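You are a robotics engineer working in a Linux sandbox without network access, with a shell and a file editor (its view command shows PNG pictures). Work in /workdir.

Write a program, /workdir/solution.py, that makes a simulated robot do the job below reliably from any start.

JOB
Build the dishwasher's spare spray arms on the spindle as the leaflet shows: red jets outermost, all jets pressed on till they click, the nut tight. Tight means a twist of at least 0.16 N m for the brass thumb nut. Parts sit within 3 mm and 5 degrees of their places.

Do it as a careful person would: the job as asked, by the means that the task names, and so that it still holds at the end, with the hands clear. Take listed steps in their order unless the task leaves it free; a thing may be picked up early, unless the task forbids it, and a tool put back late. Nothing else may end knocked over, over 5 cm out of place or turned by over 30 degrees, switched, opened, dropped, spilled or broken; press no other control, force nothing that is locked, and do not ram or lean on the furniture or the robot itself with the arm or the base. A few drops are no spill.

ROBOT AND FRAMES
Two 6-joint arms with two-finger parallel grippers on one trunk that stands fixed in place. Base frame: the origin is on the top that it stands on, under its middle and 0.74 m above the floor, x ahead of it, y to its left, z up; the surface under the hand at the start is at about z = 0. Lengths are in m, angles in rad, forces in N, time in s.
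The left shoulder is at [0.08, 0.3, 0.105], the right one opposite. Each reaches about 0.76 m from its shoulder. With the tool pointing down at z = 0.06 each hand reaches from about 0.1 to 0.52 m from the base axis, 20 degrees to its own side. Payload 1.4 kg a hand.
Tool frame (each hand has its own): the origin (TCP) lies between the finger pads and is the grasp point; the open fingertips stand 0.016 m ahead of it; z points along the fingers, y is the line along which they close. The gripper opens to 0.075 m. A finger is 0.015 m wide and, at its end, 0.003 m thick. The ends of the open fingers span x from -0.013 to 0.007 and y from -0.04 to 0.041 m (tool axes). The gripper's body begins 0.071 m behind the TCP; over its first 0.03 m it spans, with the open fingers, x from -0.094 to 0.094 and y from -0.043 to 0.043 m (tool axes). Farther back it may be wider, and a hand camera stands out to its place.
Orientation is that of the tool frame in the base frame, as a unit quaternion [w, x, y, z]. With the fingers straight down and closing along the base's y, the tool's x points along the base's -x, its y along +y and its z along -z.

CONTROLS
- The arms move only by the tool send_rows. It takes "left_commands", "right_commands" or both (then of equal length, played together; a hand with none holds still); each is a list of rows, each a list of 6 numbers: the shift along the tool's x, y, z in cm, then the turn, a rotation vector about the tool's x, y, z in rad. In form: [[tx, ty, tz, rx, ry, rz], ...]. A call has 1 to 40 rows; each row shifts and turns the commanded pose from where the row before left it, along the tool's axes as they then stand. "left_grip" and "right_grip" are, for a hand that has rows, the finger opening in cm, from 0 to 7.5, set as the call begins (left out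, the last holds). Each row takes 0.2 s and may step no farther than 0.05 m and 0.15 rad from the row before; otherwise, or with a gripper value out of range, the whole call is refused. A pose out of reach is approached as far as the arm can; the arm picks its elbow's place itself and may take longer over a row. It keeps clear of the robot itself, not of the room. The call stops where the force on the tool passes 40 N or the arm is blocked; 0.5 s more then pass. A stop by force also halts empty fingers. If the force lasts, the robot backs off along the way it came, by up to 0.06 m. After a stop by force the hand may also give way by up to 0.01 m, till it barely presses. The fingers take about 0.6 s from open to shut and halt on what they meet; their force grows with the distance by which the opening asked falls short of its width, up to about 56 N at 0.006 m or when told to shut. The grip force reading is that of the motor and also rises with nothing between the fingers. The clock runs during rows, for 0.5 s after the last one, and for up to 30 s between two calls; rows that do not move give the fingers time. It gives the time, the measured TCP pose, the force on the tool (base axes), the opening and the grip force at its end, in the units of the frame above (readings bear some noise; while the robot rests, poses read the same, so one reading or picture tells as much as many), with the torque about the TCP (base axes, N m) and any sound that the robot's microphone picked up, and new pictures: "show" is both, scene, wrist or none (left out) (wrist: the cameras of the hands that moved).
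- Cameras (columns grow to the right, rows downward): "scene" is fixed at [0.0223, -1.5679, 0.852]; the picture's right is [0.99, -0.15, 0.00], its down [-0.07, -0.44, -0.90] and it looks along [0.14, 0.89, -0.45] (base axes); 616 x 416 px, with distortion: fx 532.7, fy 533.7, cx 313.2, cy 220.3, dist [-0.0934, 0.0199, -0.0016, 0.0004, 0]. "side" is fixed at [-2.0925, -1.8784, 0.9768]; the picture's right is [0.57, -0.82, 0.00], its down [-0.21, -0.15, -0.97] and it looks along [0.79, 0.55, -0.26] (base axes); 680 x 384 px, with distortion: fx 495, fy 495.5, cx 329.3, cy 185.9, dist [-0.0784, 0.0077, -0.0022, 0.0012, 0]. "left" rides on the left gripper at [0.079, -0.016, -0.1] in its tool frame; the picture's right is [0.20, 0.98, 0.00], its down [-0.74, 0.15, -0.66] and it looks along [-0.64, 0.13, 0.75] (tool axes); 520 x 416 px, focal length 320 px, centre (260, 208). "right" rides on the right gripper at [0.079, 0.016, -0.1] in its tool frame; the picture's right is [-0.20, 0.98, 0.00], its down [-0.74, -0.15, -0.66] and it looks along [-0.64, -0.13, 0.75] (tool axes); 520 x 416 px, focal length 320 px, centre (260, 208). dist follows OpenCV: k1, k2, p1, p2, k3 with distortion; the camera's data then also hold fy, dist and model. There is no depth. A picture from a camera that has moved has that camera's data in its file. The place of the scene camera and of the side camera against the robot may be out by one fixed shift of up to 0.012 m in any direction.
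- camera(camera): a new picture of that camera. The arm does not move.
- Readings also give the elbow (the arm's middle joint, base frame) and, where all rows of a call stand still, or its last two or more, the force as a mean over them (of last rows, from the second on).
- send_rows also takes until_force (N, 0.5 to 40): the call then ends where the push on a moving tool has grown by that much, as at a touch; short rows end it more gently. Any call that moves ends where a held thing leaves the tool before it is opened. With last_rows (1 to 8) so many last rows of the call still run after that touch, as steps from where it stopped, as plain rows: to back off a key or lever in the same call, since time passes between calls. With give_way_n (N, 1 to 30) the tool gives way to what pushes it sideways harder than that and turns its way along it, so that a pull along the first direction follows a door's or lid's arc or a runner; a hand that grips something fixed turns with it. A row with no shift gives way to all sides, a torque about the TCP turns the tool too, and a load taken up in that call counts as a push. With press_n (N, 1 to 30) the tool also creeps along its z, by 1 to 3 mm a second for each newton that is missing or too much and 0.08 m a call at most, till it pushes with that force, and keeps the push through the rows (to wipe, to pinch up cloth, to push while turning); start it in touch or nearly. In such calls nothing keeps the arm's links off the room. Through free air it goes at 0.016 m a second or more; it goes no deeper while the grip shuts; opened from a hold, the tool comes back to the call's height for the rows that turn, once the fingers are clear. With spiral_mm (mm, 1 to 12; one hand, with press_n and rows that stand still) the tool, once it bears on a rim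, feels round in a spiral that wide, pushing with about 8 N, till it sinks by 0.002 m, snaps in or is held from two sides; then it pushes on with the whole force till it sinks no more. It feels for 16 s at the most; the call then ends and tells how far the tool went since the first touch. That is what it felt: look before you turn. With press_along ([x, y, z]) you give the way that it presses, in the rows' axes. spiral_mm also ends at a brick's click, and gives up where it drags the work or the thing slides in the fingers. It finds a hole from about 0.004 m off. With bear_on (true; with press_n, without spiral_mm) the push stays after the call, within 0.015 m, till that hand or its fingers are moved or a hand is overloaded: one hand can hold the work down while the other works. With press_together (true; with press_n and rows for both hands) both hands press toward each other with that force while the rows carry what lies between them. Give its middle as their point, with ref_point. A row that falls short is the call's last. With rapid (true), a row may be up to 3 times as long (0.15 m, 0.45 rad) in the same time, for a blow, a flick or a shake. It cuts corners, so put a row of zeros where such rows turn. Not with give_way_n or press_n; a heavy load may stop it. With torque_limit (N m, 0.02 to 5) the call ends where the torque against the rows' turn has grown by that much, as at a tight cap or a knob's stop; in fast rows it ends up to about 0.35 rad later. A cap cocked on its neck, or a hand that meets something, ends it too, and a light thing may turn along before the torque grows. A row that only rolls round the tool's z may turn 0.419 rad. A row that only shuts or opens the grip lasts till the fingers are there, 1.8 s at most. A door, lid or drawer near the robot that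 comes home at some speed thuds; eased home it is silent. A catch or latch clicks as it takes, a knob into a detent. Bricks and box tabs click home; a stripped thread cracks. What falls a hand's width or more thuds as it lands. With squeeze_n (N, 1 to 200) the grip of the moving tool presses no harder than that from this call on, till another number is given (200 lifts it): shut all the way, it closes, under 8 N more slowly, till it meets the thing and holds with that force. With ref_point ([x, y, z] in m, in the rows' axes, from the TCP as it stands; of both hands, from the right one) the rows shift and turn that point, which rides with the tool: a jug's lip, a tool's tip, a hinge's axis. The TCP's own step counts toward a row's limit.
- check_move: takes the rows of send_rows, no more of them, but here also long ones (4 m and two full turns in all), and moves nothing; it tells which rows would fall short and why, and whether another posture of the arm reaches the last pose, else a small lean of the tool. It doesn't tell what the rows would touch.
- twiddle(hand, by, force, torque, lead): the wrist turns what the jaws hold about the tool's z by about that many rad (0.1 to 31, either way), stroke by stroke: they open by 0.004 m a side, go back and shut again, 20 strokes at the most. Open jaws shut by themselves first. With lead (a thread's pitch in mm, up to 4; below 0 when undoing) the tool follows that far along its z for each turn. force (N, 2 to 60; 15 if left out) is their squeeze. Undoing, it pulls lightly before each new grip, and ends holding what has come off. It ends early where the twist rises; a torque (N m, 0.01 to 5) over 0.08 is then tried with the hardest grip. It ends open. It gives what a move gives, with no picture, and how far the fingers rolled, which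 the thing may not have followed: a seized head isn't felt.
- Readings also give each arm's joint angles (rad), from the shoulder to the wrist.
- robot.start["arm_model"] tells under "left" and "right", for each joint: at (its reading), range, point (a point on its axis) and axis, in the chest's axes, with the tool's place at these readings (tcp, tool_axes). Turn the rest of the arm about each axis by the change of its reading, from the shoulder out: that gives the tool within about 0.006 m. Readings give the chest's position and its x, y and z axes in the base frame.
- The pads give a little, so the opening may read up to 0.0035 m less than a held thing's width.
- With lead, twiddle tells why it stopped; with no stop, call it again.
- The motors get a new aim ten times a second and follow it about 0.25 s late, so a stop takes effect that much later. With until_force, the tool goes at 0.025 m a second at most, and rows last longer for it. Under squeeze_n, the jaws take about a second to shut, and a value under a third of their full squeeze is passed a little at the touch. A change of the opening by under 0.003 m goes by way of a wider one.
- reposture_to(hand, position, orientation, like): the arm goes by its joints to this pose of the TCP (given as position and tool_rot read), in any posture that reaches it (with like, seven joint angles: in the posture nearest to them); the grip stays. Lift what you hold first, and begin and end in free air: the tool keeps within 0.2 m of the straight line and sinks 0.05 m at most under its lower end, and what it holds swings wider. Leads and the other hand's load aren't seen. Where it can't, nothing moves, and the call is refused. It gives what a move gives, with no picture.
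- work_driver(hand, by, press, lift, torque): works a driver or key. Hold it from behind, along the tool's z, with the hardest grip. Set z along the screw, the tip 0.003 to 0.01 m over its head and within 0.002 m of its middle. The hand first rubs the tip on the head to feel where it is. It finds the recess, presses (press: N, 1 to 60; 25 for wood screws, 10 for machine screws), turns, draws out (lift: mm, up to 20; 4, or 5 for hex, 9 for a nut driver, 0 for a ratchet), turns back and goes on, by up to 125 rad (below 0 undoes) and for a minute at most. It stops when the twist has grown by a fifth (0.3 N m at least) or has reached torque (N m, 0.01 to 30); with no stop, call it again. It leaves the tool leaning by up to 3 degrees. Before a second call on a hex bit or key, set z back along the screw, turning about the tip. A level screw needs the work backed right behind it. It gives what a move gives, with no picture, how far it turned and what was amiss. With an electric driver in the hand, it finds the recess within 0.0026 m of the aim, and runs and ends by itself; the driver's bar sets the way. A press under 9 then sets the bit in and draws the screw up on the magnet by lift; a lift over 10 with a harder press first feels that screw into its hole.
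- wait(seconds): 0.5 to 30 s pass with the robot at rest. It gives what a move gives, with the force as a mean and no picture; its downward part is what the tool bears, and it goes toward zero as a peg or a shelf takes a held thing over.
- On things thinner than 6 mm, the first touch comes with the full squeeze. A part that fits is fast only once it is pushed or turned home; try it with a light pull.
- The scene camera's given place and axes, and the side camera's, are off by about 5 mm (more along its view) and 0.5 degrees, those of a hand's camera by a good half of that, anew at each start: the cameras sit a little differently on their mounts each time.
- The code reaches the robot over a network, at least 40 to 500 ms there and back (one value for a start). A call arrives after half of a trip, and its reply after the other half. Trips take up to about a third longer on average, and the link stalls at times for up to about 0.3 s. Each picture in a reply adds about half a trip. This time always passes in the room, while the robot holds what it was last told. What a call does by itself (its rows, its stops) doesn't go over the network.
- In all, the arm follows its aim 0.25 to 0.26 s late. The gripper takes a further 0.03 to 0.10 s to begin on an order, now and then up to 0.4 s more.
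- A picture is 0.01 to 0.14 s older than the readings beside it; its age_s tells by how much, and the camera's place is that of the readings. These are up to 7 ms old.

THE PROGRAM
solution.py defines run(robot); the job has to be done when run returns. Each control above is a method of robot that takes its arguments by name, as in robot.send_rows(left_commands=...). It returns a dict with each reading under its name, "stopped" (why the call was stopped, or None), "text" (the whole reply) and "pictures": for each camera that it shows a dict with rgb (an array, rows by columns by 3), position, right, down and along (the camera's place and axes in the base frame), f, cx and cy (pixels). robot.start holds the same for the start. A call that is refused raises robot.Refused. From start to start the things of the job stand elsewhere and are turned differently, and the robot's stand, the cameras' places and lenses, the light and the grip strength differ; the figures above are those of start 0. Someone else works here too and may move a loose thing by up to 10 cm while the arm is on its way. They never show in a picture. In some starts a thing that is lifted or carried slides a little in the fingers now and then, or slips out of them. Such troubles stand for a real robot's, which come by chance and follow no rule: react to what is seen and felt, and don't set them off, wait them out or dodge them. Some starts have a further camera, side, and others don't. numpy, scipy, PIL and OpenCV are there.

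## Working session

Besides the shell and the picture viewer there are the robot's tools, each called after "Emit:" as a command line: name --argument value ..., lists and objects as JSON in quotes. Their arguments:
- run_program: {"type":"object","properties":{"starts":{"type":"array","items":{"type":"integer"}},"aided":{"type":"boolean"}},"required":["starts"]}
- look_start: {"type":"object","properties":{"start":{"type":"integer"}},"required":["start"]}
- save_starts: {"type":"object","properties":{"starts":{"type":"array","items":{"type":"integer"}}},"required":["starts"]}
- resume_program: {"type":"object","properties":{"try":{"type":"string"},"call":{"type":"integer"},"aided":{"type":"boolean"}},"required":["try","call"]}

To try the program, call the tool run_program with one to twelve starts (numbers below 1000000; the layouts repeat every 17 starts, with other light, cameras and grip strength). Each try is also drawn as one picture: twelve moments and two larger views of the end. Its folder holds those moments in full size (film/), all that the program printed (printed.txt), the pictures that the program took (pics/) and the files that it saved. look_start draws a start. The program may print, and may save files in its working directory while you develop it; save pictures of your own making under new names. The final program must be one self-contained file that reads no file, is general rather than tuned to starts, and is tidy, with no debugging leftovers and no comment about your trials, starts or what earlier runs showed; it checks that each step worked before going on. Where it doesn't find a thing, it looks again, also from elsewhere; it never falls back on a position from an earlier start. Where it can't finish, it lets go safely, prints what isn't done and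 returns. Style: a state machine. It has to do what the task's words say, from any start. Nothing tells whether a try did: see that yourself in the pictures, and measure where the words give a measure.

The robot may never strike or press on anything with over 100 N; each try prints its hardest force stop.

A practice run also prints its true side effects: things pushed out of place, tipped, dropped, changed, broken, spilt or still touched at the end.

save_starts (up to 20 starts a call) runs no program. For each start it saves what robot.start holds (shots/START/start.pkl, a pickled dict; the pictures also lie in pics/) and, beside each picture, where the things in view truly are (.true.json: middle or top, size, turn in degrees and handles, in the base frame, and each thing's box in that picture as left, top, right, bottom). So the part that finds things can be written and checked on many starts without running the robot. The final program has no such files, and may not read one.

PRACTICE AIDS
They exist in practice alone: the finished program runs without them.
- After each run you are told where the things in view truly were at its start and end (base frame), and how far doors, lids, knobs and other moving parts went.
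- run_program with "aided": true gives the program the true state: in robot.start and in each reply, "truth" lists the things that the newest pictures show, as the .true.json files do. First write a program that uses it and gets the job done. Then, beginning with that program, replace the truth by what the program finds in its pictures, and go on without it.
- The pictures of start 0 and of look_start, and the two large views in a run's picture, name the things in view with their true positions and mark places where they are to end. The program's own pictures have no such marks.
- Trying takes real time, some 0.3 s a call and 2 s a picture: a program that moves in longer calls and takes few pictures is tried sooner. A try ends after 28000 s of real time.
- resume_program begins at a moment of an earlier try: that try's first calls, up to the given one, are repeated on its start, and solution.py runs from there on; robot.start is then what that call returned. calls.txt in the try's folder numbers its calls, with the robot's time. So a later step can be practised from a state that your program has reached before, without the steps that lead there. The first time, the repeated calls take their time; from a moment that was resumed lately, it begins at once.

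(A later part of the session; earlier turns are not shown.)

```bash
cd /workdir; head -c 29000 src/g_job.py
```

```text
# ---------------------------------------------------------------------------- the job

# Joint postures that together show the bench in reach of a hand; the last is out of the other's way.
SURVEY = np.array([
    [0.0, -0.4, 2.0, 1.1, 1.2, -1.3], [0.8, 0.0, 1.7, 1.4, 1.9, -1.6], [0.7, -0.1, 1.8, 1.35, 1.6, 0.0],
    [0.7, -0.6, 2.1, 1.1, 1.9, 1.2], [0.9, 0.4, 1.0, 1.4, 1.9, 0.9], [0.4, 0.4, 1.2, 1.3, 1.4, 1.3],
    [0.4, 0.2, 1.4, 1.4, 1.3, 1.7], [0.7, 0.2, 1.4, 1.3, 1.2, 1.8], [0.6, -0.1, 1.6, 1.4, 1.3, 1.9],
    [0.3, -0.3, 1.9, 1.4, 1.2, 1.5], [-0.2, 0.0, 1.7, 1.3, 1.1, 1.4], [-0.5, 0.4, 1.1, 1.2, 1.2, 1.8],
    [-0.6, 0.2, 1.1, 1.4, 1.2, 1.9], [-0.7, 0.1, 1.4, 1.4, 1.2, 1.8], [-1.1, -0.3, 1.9, 1.4, 1.1, 1.7],
    [-1.0, -0.2, 1.7, 1.4, 1.2, 1.3], [-1.3, -0.4, 2.0, 1.4, 1.3, 1.8], [-1.4, -0.1, 1.8, 1.4, 1.3, 1.0],
    [-0.9, -0.2, 1.8, 1.4, 1.57, 0.0]])
PARK = SURVEY[-1]
JOINT_STEP = 0.14
AWKWARD = 2.5            # a carry that costs more is better made by way of a free spot
# Where a jet is sent till it clicks: height over its seat and shift along the bar. The soft arm makes
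# about 0.5 N of each millimetre. The sweeps find a nipple that was missed; the last steps lift it off again.
PRESSING = np.array([(-2, 0), (-6, 0), (-10, 0), (-14, 0), (3, 0), (3, 5), (3, -5), (2, 0), (-6, 0), (-14, 0),
                     (2, 0), (2, 8), (2, -8), (2, 0), (-8, 0), (-16, 0), (-22, 0),
                     (-8, 0), (0, 0), (4, 0), (8, 0), (12, 0)]) * 1e-3
# How far aside a part is set down, try by try, till its hole finds the spindle; x is the hand's heading.
PECKS = np.vstack([np.zeros(3), 0.003 * level(np.radians([90, 270, 30, 210, 330, 150]))])


class Stuck(Exception):
    """The job can't go on."""


class Job:
    """The state machine. Each state is a method that returns the next one."""

    def __init__(self, robot):
        self.robot = robot
        self.hands = [Hand(robot, side) for side in ("right", "left")]
        self.bench = Bench(self.hands)
        self.hand = self.hands[0]        # the one at work
        self.window = {}                 # for each hand, a picture masked by its open fingers only
        self.plan = None
        self.hold = None                 # of the part in the hand
        self.blocked = None              # a thing that no hand can get at
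        self.cleared = set()             # things that need no moving aside
        self.doubted = []                # places where a hand came and did not see its part
        self.wanted = None               # weights over the bench of where to search
        self.turning = None
        self.swung = None                # an arm that a failed press may have turned
        self.nut_seat = None             # where the hand has to take the nut's foot
        self.lead = np.zeros(3)          # how far the hand is sent beyond it
        self.tight = False
        self.tries = Counter()

    def run(self):
        state = self.survey
        while state is not None:
            try:
                state = state()
            except (Halted, self.robot.Refused) as reason:
                print("stopped:", reason)
                state = self.recover if state != self.give_up else None
            except Stuck as reason:
                print("can't go on:", reason)
                state = self.give_up if state != self.give_up else None
        undone = [kind.name for kind in PARTS if self.bench.missing(kind)] + ["tightening the nut"] * (not self.tight)
        print("not done: " + ", ".join(undone) if undone else "done")

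    @property
    def step(self):
        return len(self.bench.stack) + len(self.bench.jets)

    @property
    def nut(self):
        """Where the nut's foot is, on the thread."""
        return self.nut_seat + self.bench.proud * UP

    def count(self, what, most):
        """Counts a try at something, within the present step of the leaflet."""
        key = what, self.step
        self.tries[key] += 1
        if self.tries[key] > most:
            raise Stuck(f"too many tries at {what}")
        return self.tries[key]

    # -- moving and looking

    def use(self, hand):
        """Makes this the hand at work, with the other one out of its way."""
        if hand is not self.hand:
            self.park()
            self.hand = hand

    def park(self):
        if np.abs(self.hand.aim - PARK).max() > 0.01:
            self.travel(joints=PARK, opening=OPEN)

    def travel(self, pose=None, joints=None, opening=None):
        """Takes the hand up, across, and down to a pose (or to a posture in the open)."""
        hand, obstacles = self.hand, Obstacles(self.bench, self.hand)
        up = column(Body(hand, hand.opening, self.hold), obstacles, *hand.planned(hand.aim), hand.aim)
        body = Body(hand, hand.opening if opening is None else opening, self.hold)
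        ends = up[-1], joints if pose is None else column(body, obstacles, *pose)[-1]
        corners = route(body, obstacles, *ends) or route(body, obstacles, *ends, rolls=(-1.6, -0.8, 0.0, 0.8, 1.6))
        if corners is None:
            hand.troublesome.append(joints if pose is None else hand.solve(*pose)[0])
            raise Halted("no clear way")
        if len(up) > 1:
            hand.glide(up[1:])
        hand.sag = hand.sag / 2
        legs = [polyline([a, b], JOINT_STEP) for a, b in zip(corners, corners[1:]) if a is not b]
        path = np.vstack([np.vstack([leg, leg[-1]]) for leg in legs])
        hand.follow(path, rest=1, opening=opening)
        hand.anchor()
        if pose is not None and np.linalg.norm(hand.settle(*pose, 0.004, 0.003, tries=2, spacing=0.01)) > 0.012:
            hand.abandon_move()
            hand.anchor()
            raise Halted("the arm strays from its way")

    def held_corners(self):
        position, axes = self.hand.now()
        return None if self.hold is None else position + self.hold.corners() @ axes.T

    def look(self, expected=None):
        shot = self.hand.shot()
        self.bench.observe(shot, self.held_corners(), expected)
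        self.bench.adjust(2)
        return shot.locate()

    def look_at(self, points, weights):
        """Takes a picture from where it shows the most of these points."""
        view = plan_view(self.bench, self.window, points, weights, self.count("looking", 60))
        if view is None:
            raise Stuck("no place to look from")
        self.use(view[0])
        self.travel(joints=view[1], opening=OPEN)
        return self.look()

    def look_for(self, arm):
        """Looks from one place after another, till a picture shows how an arm on the spindle stands."""
        bench = self.bench
        while arm not in bench.arms_seen:
            swings = [0.0] if self.count(f"seeing the {arm.name}", 16) % 2 else [0.0, 0.8, 1.6, 2.4]
            points = [bench.nipple(arm, d, bench.yaws[arm] + swing) for d in arm.nipples for swing in swings]
            self.look_at(points + 0.012 * UP, np.ones(len(points)))

    def rise(self, opening):
        """Lets go, and goes straight up as far as is needed and possible."""
        hand, self.hold = self.hand, None
        hand.grip(opening)
        hand.glide(column(Body(hand, opening), Obstacles(self.bench, hand), *hand.planned(hand.aim), hand.aim), 6)

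    def measure_hold(self, shot, loose):
        """Corrects the hold by where a picture shows the part. Gives the shift, or None if it doesn't sit as it should."""
        hold, kind = self.hold, self.hold.kind
        position, axes = self.hand.pose(shot.prepare().joints)
        upward, pivot = axes @ hold.axes[:, 2], position + axes @ GRASP_POINT
        top = position + axes @ hold.foot + kind.height * upward
        fitted, quality = trace_part(shot, kind, top, 0.005 if kind.is_jet else 0.006, upward, 0.03)
        swings = [] if kind.is_jet else [rotation(angle * axes[:, 1]) for angle in (-0.3, 0.3)]
        swung = [trace_part(shot, kind, pivot + turn @ (top - pivot), 0.006, turn @ upward, 0.03)[1] for turn in swings]
        if quality < 0.52 or max(swung, default=0) > quality + 0.03:
            return None
        shift = shot.shift_onto(shot.project(fitted), top, loose)
        hold.foot = hold.foot + shift @ axes
        hold.foot[1] = np.clip(hold.foot[1], -0.0008, 0.0008)
        if kind.is_arm:
            yaw = hold.yaw(axes)
            found, score = bar_yaw(shot, kind, top + shift, yaw + np.radians(np.arange(-20, 20, 0.4)))
            if score > 0.4:
                hold.axes = hold.axes @ rotation((found - yaw) * UP)
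        return shift

    def sight_goal(self, shot):
        """Where the held part's foot has to go, as this hand sees it from close by; None if that isn't known."""
        bench, goal = self.bench, self.plan.goal
        if goal.nipple:
            (arm, distance), top = goal.nipple, bench.nipple(*goal.nipple)
            pixel, swing = find_nipple(shot, arm, top), 15 * distance * level(bench.yaws[arm] + np.pi / 2)
            if pixel is None and arm is self.swung and arm not in bench.arms_seen:
                return None
            return top - NIPPLE * UP + (0 if pixel is None else shot.shift_onto(pixel, top, swing))
        foot, last = bench.axis(self.hold.kind.seat), bench.spindle.sightings[-1]
        if last.joints is not shot.joints:
            return foot
        return foot + shot.shift_onto(last.bearing * shot.focal + shot.centre, bench.spindle.top + last.lift * UP)

    def holding(self):
        """Whether the fingers are as far apart as the planned hold has them."""
        return -0.004 < self.hand.opening - self.plan.hold.width < 0.002

    def held_foot(self):
        position, axes = self.hand.now()
        return position + axes @ self.hold.foot

    def over_goal(self, height, offset=0.0):
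        """The tool's pose that has the held part's foot this far above its goal."""
        return self.hold.tool_pose(self.plan.goal.foot + height * UP + offset, self.plan.place_yaw)

    def hand_relative(self, offsets):
        """Offsets along and across the hand's heading, in base axes."""
        return offsets @ rotation(heading_of(self.hand.now()[1]) * UP).T

    # -- states: finding out

    def survey(self):
        self.count("the survey", 3)
        for hand in self.hands:
            if np.abs(hand.aim - hand.chain.home).max() < 0.05:
                lifts = hand.now()[0] + np.array([[0, 0, 0.02], [0, 0, 0.04], [-0.01, 0, 0.06]])
                hand.follow(hand.solve(lifts, tool_axes(0.0, np.array([0.05, 0.2, 0.35])), hand.joints)[0])
                hand.anchor()
        self.hands[1].follow(polyline([self.hands[1].aim, PARK], JOINT_STEP))
        shots = []
        for hand in self.hands:
            for posture in SURVEY:
                hand.follow(polyline([hand.aim, posture], JOINT_STEP), rest=2)
                shots.append(hand.shot())
            self.window[hand] = copy(shots[-1]).prepare()
            self.window[hand].clear = cv2.erode(self.window[hand].clear, np.ones((41, 41)), borderValue=0)
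        return self.choose if self.bench.survey(shots) else self.survey

    def search(self):
        """Looks where a part is most likely to be, and wherever no picture has shown the bench yet."""
        points = self.bench.axis(0) + BENCH_GRID
        if self.wanted is None:
            self.wanted = self.bench.unseen + 0.02
            if self.doubted:
                self.wanted += 4 * np.exp(-(np.linalg.norm((points - self.doubted[-1])[:, :2], axis=1) / 0.1) ** 2)
            self.wanted *= (np.min([np.linalg.norm(points - h.chain.shoulder, axis=1) for h in self.hands], 0) < 0.66) & \
                (points[:, 0] > 0.03)
        shot = self.look_at(points, self.wanted)
        self.wanted *= np.where(shot.shows(points), 0.15, 1)
        self.wanted *= np.where(replace(self.window[self.hand], place=shot.place, axes=shot.axes).shows(points), 0.6, 1)
        return self.choose

    def choose(self):
        """Decides what comes next."""
        bench = self.bench
        if self.swung is not None:
            self.look_for(self.swung)
            self.swung = None
        kind = next((kind for kind in PARTS if bench.missing(kind)), None)
        if kind is None:
            return self.inspect if self.tight else self.reach_nut
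        fallen = [thing for thing in bench.loose() if thing.kind.fallen is kind]
        if not bench.loose(kind) and not fallen:
            return self.search
        if kind is WIDE and any(len(bench.loose(k)) < bench.missing(k) for k in PARTS) and self.tries["stocktaking"] < 8:
            self.tries["stocktaking"] += 1
            return self.search
        self.wanted = None
        self.count("the " + kind.name, 40)
        if not bench.loose(kind):
            self.blocked, self.plan = fallen[0], plan_upending(bench, fallen[0])
            return self.unblock if self.plan is None else self.fetch
        if kind is WIDE and self.plan_clearing():
            return self.fetch
        tolerance = 0.035 if kind in (BUSH, NUT) else 0.15
        astray = [arm for arm in bench.yaws if abs(bench.astray(arm)) > tolerance and self.tries[arm, kind] < 4]
        later = bench.foreseen(kind) if astray else bench
        self.plan = plan_fitting(later, bench.loose(kind)[:bench.missing(kind)], goals_for(later, kind))
        leaning = bench.leans(self.plan.thing)
        if self.plan.cost > AWKWARD or leaning:
            relay = plan_relay(bench, self.plan.thing, self.plan.goal.nipple)
            if relay is not None and (relay.cost < self.plan.cost or leaning):
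                self.plan = relay
                return self.fetch
        if self.plan.cost == np.inf:
            self.blocked = self.plan.thing
            return self.unblock
        if astray:
            self.tries[astray[0], kind] += 1
            self.turning = astray[0], bench.astray(astray[0])
            return self.turn_arm
        return self.fetch

    def unblock(self):
        """No hand can get at a part: looks at it closely, then turns the arms away or moves a neighbour aside.
        If neither helps, it looks whether the neighbours are still there."""
        bench, thing = self.bench, self.blocked
        suspect = thing
        if self.count(f"getting at the {thing.kind.name}", 13) % 3 != 1:
            yaws = plan_unblocking(bench, thing)
            if yaws is not None:
                self.turning = max(((arm, yaws[arm] - bench.yaws[arm]) for arm in yaws), key=lambda turn: abs(turn[1]))
                return self.turn_arm
            near = [other for other in sorted(bench.loose(), key=thing.gap) if other is not thing and thing.gap(other) < 0.06]
            for other in near:
                self.plan = plan_upending(bench, other) if other.kind.fallen else plan_relay(bench, other)
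                if self.plan is not None:
                    return self.fetch
            suspect = min(near, key=lambda other: other.last_seen, default=thing)
        shot = self.look_at(circle(suspect.top, 0.03, count=8)[0], np.ones(8))
        if suspect.present and not suspect.seen_in(shot.joints) and bench.surplus(suspect.kind):
            suspect.misses += 1
        return self.choose

    def plan_clearing(self):
        """Plans to move aside a part that the arms would hinder once they are on. False if there is none."""
        for kind in PARTS[PARTS.index(WIDE) + 1:]:
            later = self.bench.foreseen(kind)
            things = [thing for thing in self.bench.loose(kind)[:kind.count] if thing not in self.cleared]
            plans = carries(later, things, goals_for(later, kind)) if things else {}
            for thing in things:
                cost = min(plan.cost for plan in plans.values() if plan.thing is thing)
                self.plan = plan_relay(self.bench, thing) if cost > AWKWARD else None
                if self.plan is not None and self.plan.cost < cost + 1:
                    return True
                self.cleared.add(thing)
        return False

    # -- states: carrying

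    def fetch(self):
        """Goes above the part, and makes sure that it still lies there."""
        plan, thing = self.plan, self.plan.thing
        self.use(plan.hand)
        top, yaw = thing.top.copy(), thing.yaw
        self.travel(plan.hold.tool_pose(thing.foot + HOVER * UP, plan.pick_yaw), opening=plan.opening)
        shot = self.look(thing)
        if thing.misses == np.inf:
            print(f"the {thing.kind.name} doesn't lie as it seemed to")
            return self.choose
        if not thing.seen_in(shot.joints) and all(np.linalg.norm(top - place) > 0.01 for place in self.doubted):
            print(f"the {thing.kind.name} isn't where it was")
            self.doubted.append(top)
            self.bench.strike_off(thing)
            return self.choose
        joints = self.hand.solve(*plan.hold.tool_pose(thing.foot, plan.pick_yaw))[0]
        clear = Obstacles(self.bench, self.hand, thing).clearance(*Body(self.hand, plan.opening).at(joints))
        turned = abs(wrap(thing.yaw - yaw, np.pi)) > 0.1 if thing.kind.is_arm else abs(wrap(thing.yaw - yaw)) > 0.3
        if np.linalg.norm(thing.top - top) > 0.005 or turned or clear < 0.001:
            return self.choose
        return self.grasp

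    def grasp(self):
        hand, plan, thing = self.hand, self.plan, self.plan.thing
        position, axes = plan.hold.tool_pose(thing.foot, plan.pick_yaw)
        hand.settle(position + (thing.kind.height - thing.kind.grip + 0.002) * UP, axes, 0.002, 0.003, tries=2)
        arrived = hand.settle(position, axes, 0.0012, 0.0012, tries=4)[2] < 0.004
        position, axes = hand.now()
        if arrived:
            hand.grip(0)
        self.bench.strike_off(thing)
        if not self.holding():
            print(f"the fingers didn't get the {thing.kind.name}")
            self.doubted.append(thing.top)
            self.rise(plan.opening)
            self.look()
            return self.choose
        if plan.release is not None:
            self.hold = plan.release
            return self.upend
        self.hold = replace(plan.hold, foot=(thing.foot - position) @ axes * [1, 0, 1], lean=0.0,
                            axes=axes.T @ rotation(plan.pick_yaw * UP) @ rotation([plan.hold.lean, 0, 0]))
        self.measure_hold(hand.shot(), 0.8 * UP)
        if plan.goal.nipple and self.hold.fingertips < 0.002 and self.tries[thing] < 3:
            # So deep in the fingers, a jet can't click: they would land on the bar first.
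            self.tries[thing] += 1
            thing.top = self.held_foot() + thing.kind.height * UP
            self.hold = None
            hand.grip(plan.opening)
            return self.grasp
        plan.hold = replace(plan.hold, lean=0.0)
        return self.carry

    def carry(self):
        """Brings the part above its goal, and looks at both."""
        self.count("carrying", 30)
        plan, kind = self.plan, self.hold.kind
        if plan.goal.nipple:
            plan.goal.foot = self.bench.nipple(*plan.goal.nipple) - NIPPLE * UP
        cost, plan.place_yaw = place_options(self.bench, self.hand, [self.hold], plan.goal)[0]
        if cost == np.inf:
            return self.find_spot
        planned = plan.goal.foot
        self.travel(self.over_goal(plan.goal.hover))
        shot = self.look()
        if not self.holding():
            return self.recover
        shift = self.measure_hold(shot, 2 * UP)
        if plan.goal.aside:
            return self.put_down
        if shift is None:
            print(f"the {kind.name} has shifted in the fingers")
            return self.find_spot
        plan.goal.foot = self.sight_goal(shot)
        if plan.goal.foot is None:
            print("the nipple isn't where it was")
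            return self.find_spot
        if np.linalg.norm(plan.goal.foot - planned) > 0.01:
            return self.carry
        return self.press if kind.is_jet else self.start_nut if kind is NUT else self.thread

    def upend(self):
        """Brings a fallen part above a free spot, and tilts it on the way."""
        self.count("carrying", 30)
        self.travel(self.over_goal(self.plan.goal.hover))
        return self.put_down

    def find_spot(self):
        """The part can't be fitted as it is held, so it is to be put down."""
        for spot in free_spots(self.bench, self.hold.kind):
            if place_options(self.bench, self.hand, [self.hold], spot)[0][0] < np.inf:
                self.plan.goal = spot
                return self.carry
        raise Stuck("no free spot on the mat")

    def put_down(self):
        kind, foot = self.hold.kind, self.plan.goal.foot
        self.hand.settle(*self.over_goal(0.0), 0.003, 0.0012, tries=2, spacing=0.004)
        self.rise(2 * kind.radius + ROOMY)
        self.look()
        if all(np.linalg.norm(thing.foot - foot) > 0.02 for thing in self.bench.loose()):
            self.doubted.append(foot)
        return self.choose

    # -- states: fitting

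    def thread(self):
        """Lowers a part over the spindle's tip and shoulder to its seat."""
        hand, kind, bench = self.hand, self.hold.kind, self.bench
        heights = np.array([SPINDLE_TIP + 0.004, SHOULDER + 0.004, SHOULDER - 0.009, kind.seat + 0.003]) - kind.seat
        offset = 0.0
        hand.settle(*self.over_goal(heights[0]), 0.001, 0.003)
        for above, below in zip(heights, heights[1:]):
            sag = hand.sag
            for attempt, offset in enumerate(offset + self.hand_relative(PECKS)):
                if attempt:
                    hand.sag = sag
                    hand.settle(*self.over_goal(above, offset), 0.001, 0.003, tries=2)
                if hand.settle(*self.over_goal(below, offset), 0.002, 0.003, tries=2)[2] < 0.004:
                    break
            else:
                print(f"the {kind.name} doesn't slide down")
                hand.sag = sag
                return self.back_off("threading")
        if not self.holding():
            return self.recover
        bench.stack.append(kind)
        if kind.is_arm:
            bench.yaws[kind] = self.plan.place_yaw
        self.rise(2 * kind.radius + ROOMY)
        return self.check_stack

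    def back_off(self, what):
        """Lifts a part that didn't go on, for another try; each second time, it is put down and gripped anew."""
        self.hand.glide(self.hand.line(*self.over_goal(self.plan.goal.hover), 0.005))
        return self.carry if self.count(what, 11) % 2 else self.find_spot

    def check_stack(self):
        """Makes sure by a picture that the last part sits on the spindle."""
        bench, shot = self.bench, self.look()
        top = bench.axis(bench.stack_sections()[-1][2])
        for _ in range(3):
            if bench.spindle.seen_in(shot.joints):
                return self.choose
            shot = self.look_at(circle(top, 0.02, count=8)[0] + 0.01 * UP, np.ones(8))
        if not bench.spindle.seen_in(shot.joints):
            print(f"the {bench.stack[-1].name} isn't on the spindle")
            bench.yaws.pop(bench.stack.pop(), None)
            self.tight = False
            self.doubted.append(top)
        return self.choose

    def press(self):
        """Presses a jet onto its nipple till it clicks."""
        hand, kind, goal = self.hand, self.hold.kind, self.plan.goal
        along = np.sign(goal.nipple[1]) * level(self.bench.yaws[goal.nipple[0]])
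        # The arm tips outward under the push, and slanted fingers let the jet sit back a little.
        aside = 0.6 * PECKS[max(self.tries["pressing", self.step] - 1, 0) % len(PECKS)]
        goal.foot = goal.foot + 0.0007 * along + self.hand_relative(aside + [0.0007, 0, 0])
        hand.settle(*self.over_goal(NIPPLE + 0.003), 0.001, 0.002)
        for height, shift in PRESSING:
            hand.glide(hand.line(*self.over_goal(height, shift * along), 0.002), calming=3)
            if hand.clicked:
                return self.leave_jet
        print(f"the {kind.name} didn't click")
        self.swung = goal.nipple[0]
        return self.back_off("pressing")

    def leave_jet(self):
        """Eases the push on a jet that has clicked, and lets go of it, unless it is heard to pop off again."""
        hand, kind, goal = self.hand, self.hold.kind, self.plan.goal
        position, axes = hand.now()
        hand.glide(hand.line(position - max((self.held_foot() - goal.foot)[2], 0) * UP, axes, 0.005))
        hand.grip(2 * kind.radius + ROOMY)
        if not hand.clicked:
            print(f"the {kind.name} has popped off again")
            hand.grip(0)
            return self.back_off("pressing")
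        hand.clicked = False
        self.bench.jets[goal.nipple] = kind
        self.rise(2 * kind.radius + ROOMY)
        self.look()
        return self.choose

    def turn_arm(self):
        """Turns an arm on the spindle, with a finger on each side of its bar."""
        bench, (arm, angle) = self.bench, self.turning
        self.count("turning the arms", 20)
        for angle in np.clip(angle, -0.8, 0.8) * np.array([1, 0.5, 0.25]):
            if (found := plan_turn(bench, arm, angle)) is not None:
                break
        else:
            print(f"no hand can turn the {arm.name} just now")
            return self.choose
        (hand, hold), target, foot = found, bench.yaws[arm] + angle, bench.axis(arm.seat)
        self.use(hand)
        planned, width = bench.yaws[arm], 2 * arm.half_width
        self.travel(hold.tool_pose(foot + 0.03 * UP, planned), opening=width + ROOMY)
        self.look()
        if abs(bench.yaws[arm] - planned) > 0.06:
            return self.choose
        hand.settle(*hold.tool_pose(foot, bench.yaws[arm]), 0.002, 0.002, tries=2)
        arc = np.linspace(bench.yaws[arm], target, int(abs(angle) / 0.04) + 3)
        hand.glide(hand.solve(*hold.tool_pose(foot, np.r_[[arc[0]] * 3, arc]), hand.aim)[0], opening=width + 0.002)
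        hand.settle(*hold.tool_pose(foot, target), 0.0008, 0.002)
        hand.grip(0, squeeze=12)      # takes up the slack
        bench.yaws[arm] = target
        self.rise(width + ROOMY)
        self.look()
        return self.choose

    def nut_arc(self, hold, foot, turn):
        """Joint waypoints that take the hand round the nut, to this far clockwise from a stroke's beginning."""
        done = wrap(self.plan.place_yaw - hold.yaw(self.hand.planned(self.hand.aim)[1]))
        turns = np.linspace(done, turn, int(abs(turn - done) / 0.12) + 2)[1:]
        return self.hand.solve(*hold.tool_pose(foot, self.plan.place_yaw - turns))[0]

    def start_nut(self):
        """Presses the nut lightly on the spindle's tip and turns it, till a light pull shows that the thread has it."""
        hand, goal, on_tip = self.hand, self.plan.goal, SPINDLE_TIP - NUT.seat
        for offset in self.hand_relative(PECKS + [0.001, 0, 0]):      # slanted fingers let it sit back a little
            hand.settle(*self.over_goal(on_tip + 0.004, offset), 0.0008, 0.002)
            hand.glide(hand.line(*self.over_goal(on_tip - 0.009, offset), 0.002), calming=3)
            hand.follow(self.nut_arc(self.hold, goal.foot + offset + (on_tip - 0.013) * UP, YAWS[STROKE]), rest=1)
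            (position, axes), foot = hand.now(), self.held_foot()
            hand.glide(hand.line(position + 0.012 * UP, axes, 0.004), calming=3)
            if not self.holding():
                return self.recover
            if (self.held_foot() - foot)[2] < 0.005:
                break
            hand.follow(self.nut_arc(self.hold, goal.foot + (on_tip + 0.009) * UP, 0.0))
        else:
            print("the thread didn't take the nut")
            return self.back_off("starting the nut")
        self.nut_seat = goal.foot + (foot - goal.foot + offset) * [0.5, 0.5, 0]
        self.bench.stack.append(NUT)
        self.bench.proud = NUT_CATCHES - NUT.seat
        self.hold = None
        hand.glide(hand.line(position, axes, 0.005))
        return self.screw

    def reach_nut(self):
        """Brings the open fingers round the nut on its thread again."""
        plan = self.plan
        self.use(plan.hand)
        self.travel(plan.hold.tool_pose(self.nut + 0.02 * UP, plan.place_yaw), opening=2 * NUT.radius + ROOMY)
        self.hand.settle(*plan.hold.tool_pose(self.nut, plan.place_yaw))
        return self.tighten

    def regrip_nut(self):
        """Opens, goes back to a stroke's beginning, and learns how far the hand trails on that way."""
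        hand, hold = self.hand, self.plan.hold
        hand.forget_sag()
        hand.follow(np.vstack([[hand.aim] * 3, self.nut_arc(hold, self.nut + self.lead, 0.0)]), rest=1,
                    opening=2 * NUT.radius + ROOMY)
        position, axes = hand.now()
        miss = position + axes @ hold.foot - self.nut
        self.lead = np.clip(self.lead - 0.4 * miss, -0.005, 0.005)
        if np.abs(miss).max() > 0.003:
            hand.settle(*hold.tool_pose(self.nut, self.plan.place_yaw), 0.0025, 0.002)
            hand.forget_sag()
        return miss

    def screw(self):
        """Runs the nut down by one stroke, wit
```

```bash
cd /workdir; tail -c +29001 src/g_job.py
```

```text
h a grip that slips when it bears."""
        hand = self.hand
        self.count("screwing the nut down", 45)
        self.bench.proud = max(0.0, self.bench.proud - NUT_PITCH * YAWS[STROKE] / (2 * np.pi))
        self.regrip_nut()
        stroke = self.nut_arc(self.plan.hold, self.nut + min(self.lead[2], 0) * UP, YAWS[STROKE])
        hand.follow(np.vstack([[hand.aim] * 5, stroke]), rest=1, opening=0, squeeze_n=35)
        if not self.holding():
            raise Halted("the fingers lost the nut")
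        return self.tighten if hand.twist > 0.24 else self.screw

    def tighten(self):
        """Turns the nut on with the full grip, a little at a time, till the twist is well over what is asked."""
        self.regrip_nut()
        self.hand.grip(0)
        for turn in np.arange(0.055, 1.1, 0.055):
            self.hand.follow(self.nut_arc(self.plan.hold, self.nut, turn), rest=2)
            if self.hand.twist > 0.45:
                self.tight, self.bench.proud = True, 0.0
                self.rise(2 * NUT.radius + ROOMY)
                return self.check_stack
        return self.screw

    # -- states: ending

    def inspect(self):
        """Measures how the arms stand, and has them turned till even the outermost jets are in their places."""
        bench = self.bench
        for arm in reversed(bench.yaws):
            self.look_for(arm)
            for _ in range(2):
                if arm not in bench.arms_gauged:
                    self.look_at(np.array([bench.nipple(arm, d) + NIPPLE * UP for d in arm.nipples]), np.abs(arm.nipples))
            miss = bench.astray(arm)
            if abs(miss) * arm.nipples[-1] > 0.0018 and self.tries[arm, None] < 4:
                # What one turn has left over, the next may leave too, so it aims a little beyond.
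                self.turning = arm, miss + np.clip(miss / 2, -0.01, 0.01) * (self.tries[arm, None] > 0)
                self.tries[arm, None] += 1
                return self.turn_arm
        self.park()
        return None

    def recover(self):
        """After a stop or a slip: finds out what the hand holds, and goes on from there."""
        self.count("recovering", 10)
        if self.bench.spindle is None:
            return self.survey
        self.hand.forget_sag()
        if self.hold is not None and self.hand.clicked:
            return self.leave_jet
        if self.hold is not None and self.holding():
            return self.upend if self.hold.kind.fallen else self.carry
        if self.hold is not None:
            print(f"the {self.hold.kind.name} has slipped from the fingers")
            self.doubted.append(self.held_foot())
        self.rise(min(OPEN, max(self.hand.opening + SNUG, 0.045 if NUT in self.bench.stack else 0.03)))
        if NUT in self.bench.stack:
            return self.check_stack
        self.look()
        return self.choose

    def give_up(self):
        """Puts down what the hand holds, on a free spot or else where it is, and takes the hand clear."""
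        self.tries.clear()
        if self.hold is not None:
            with suppress(Halted, Stuck):
                self.find_spot()
                self.carry()
        if self.hold is not None:
            self.plan.goal = Goal(self.held_foot() * [1, 1, 0] + MAT * UP, HOVER, aside=True)
            self.plan.place_yaw = self.hold.yaw(self.hand.now()[1])
            self.put_down()
        if self.bench.spindle is not None:
            self.rise(min(OPEN, self.hand.opening + SNUG))
            self.park()
        return None


def run(robot):
    Job(robot).run()
```

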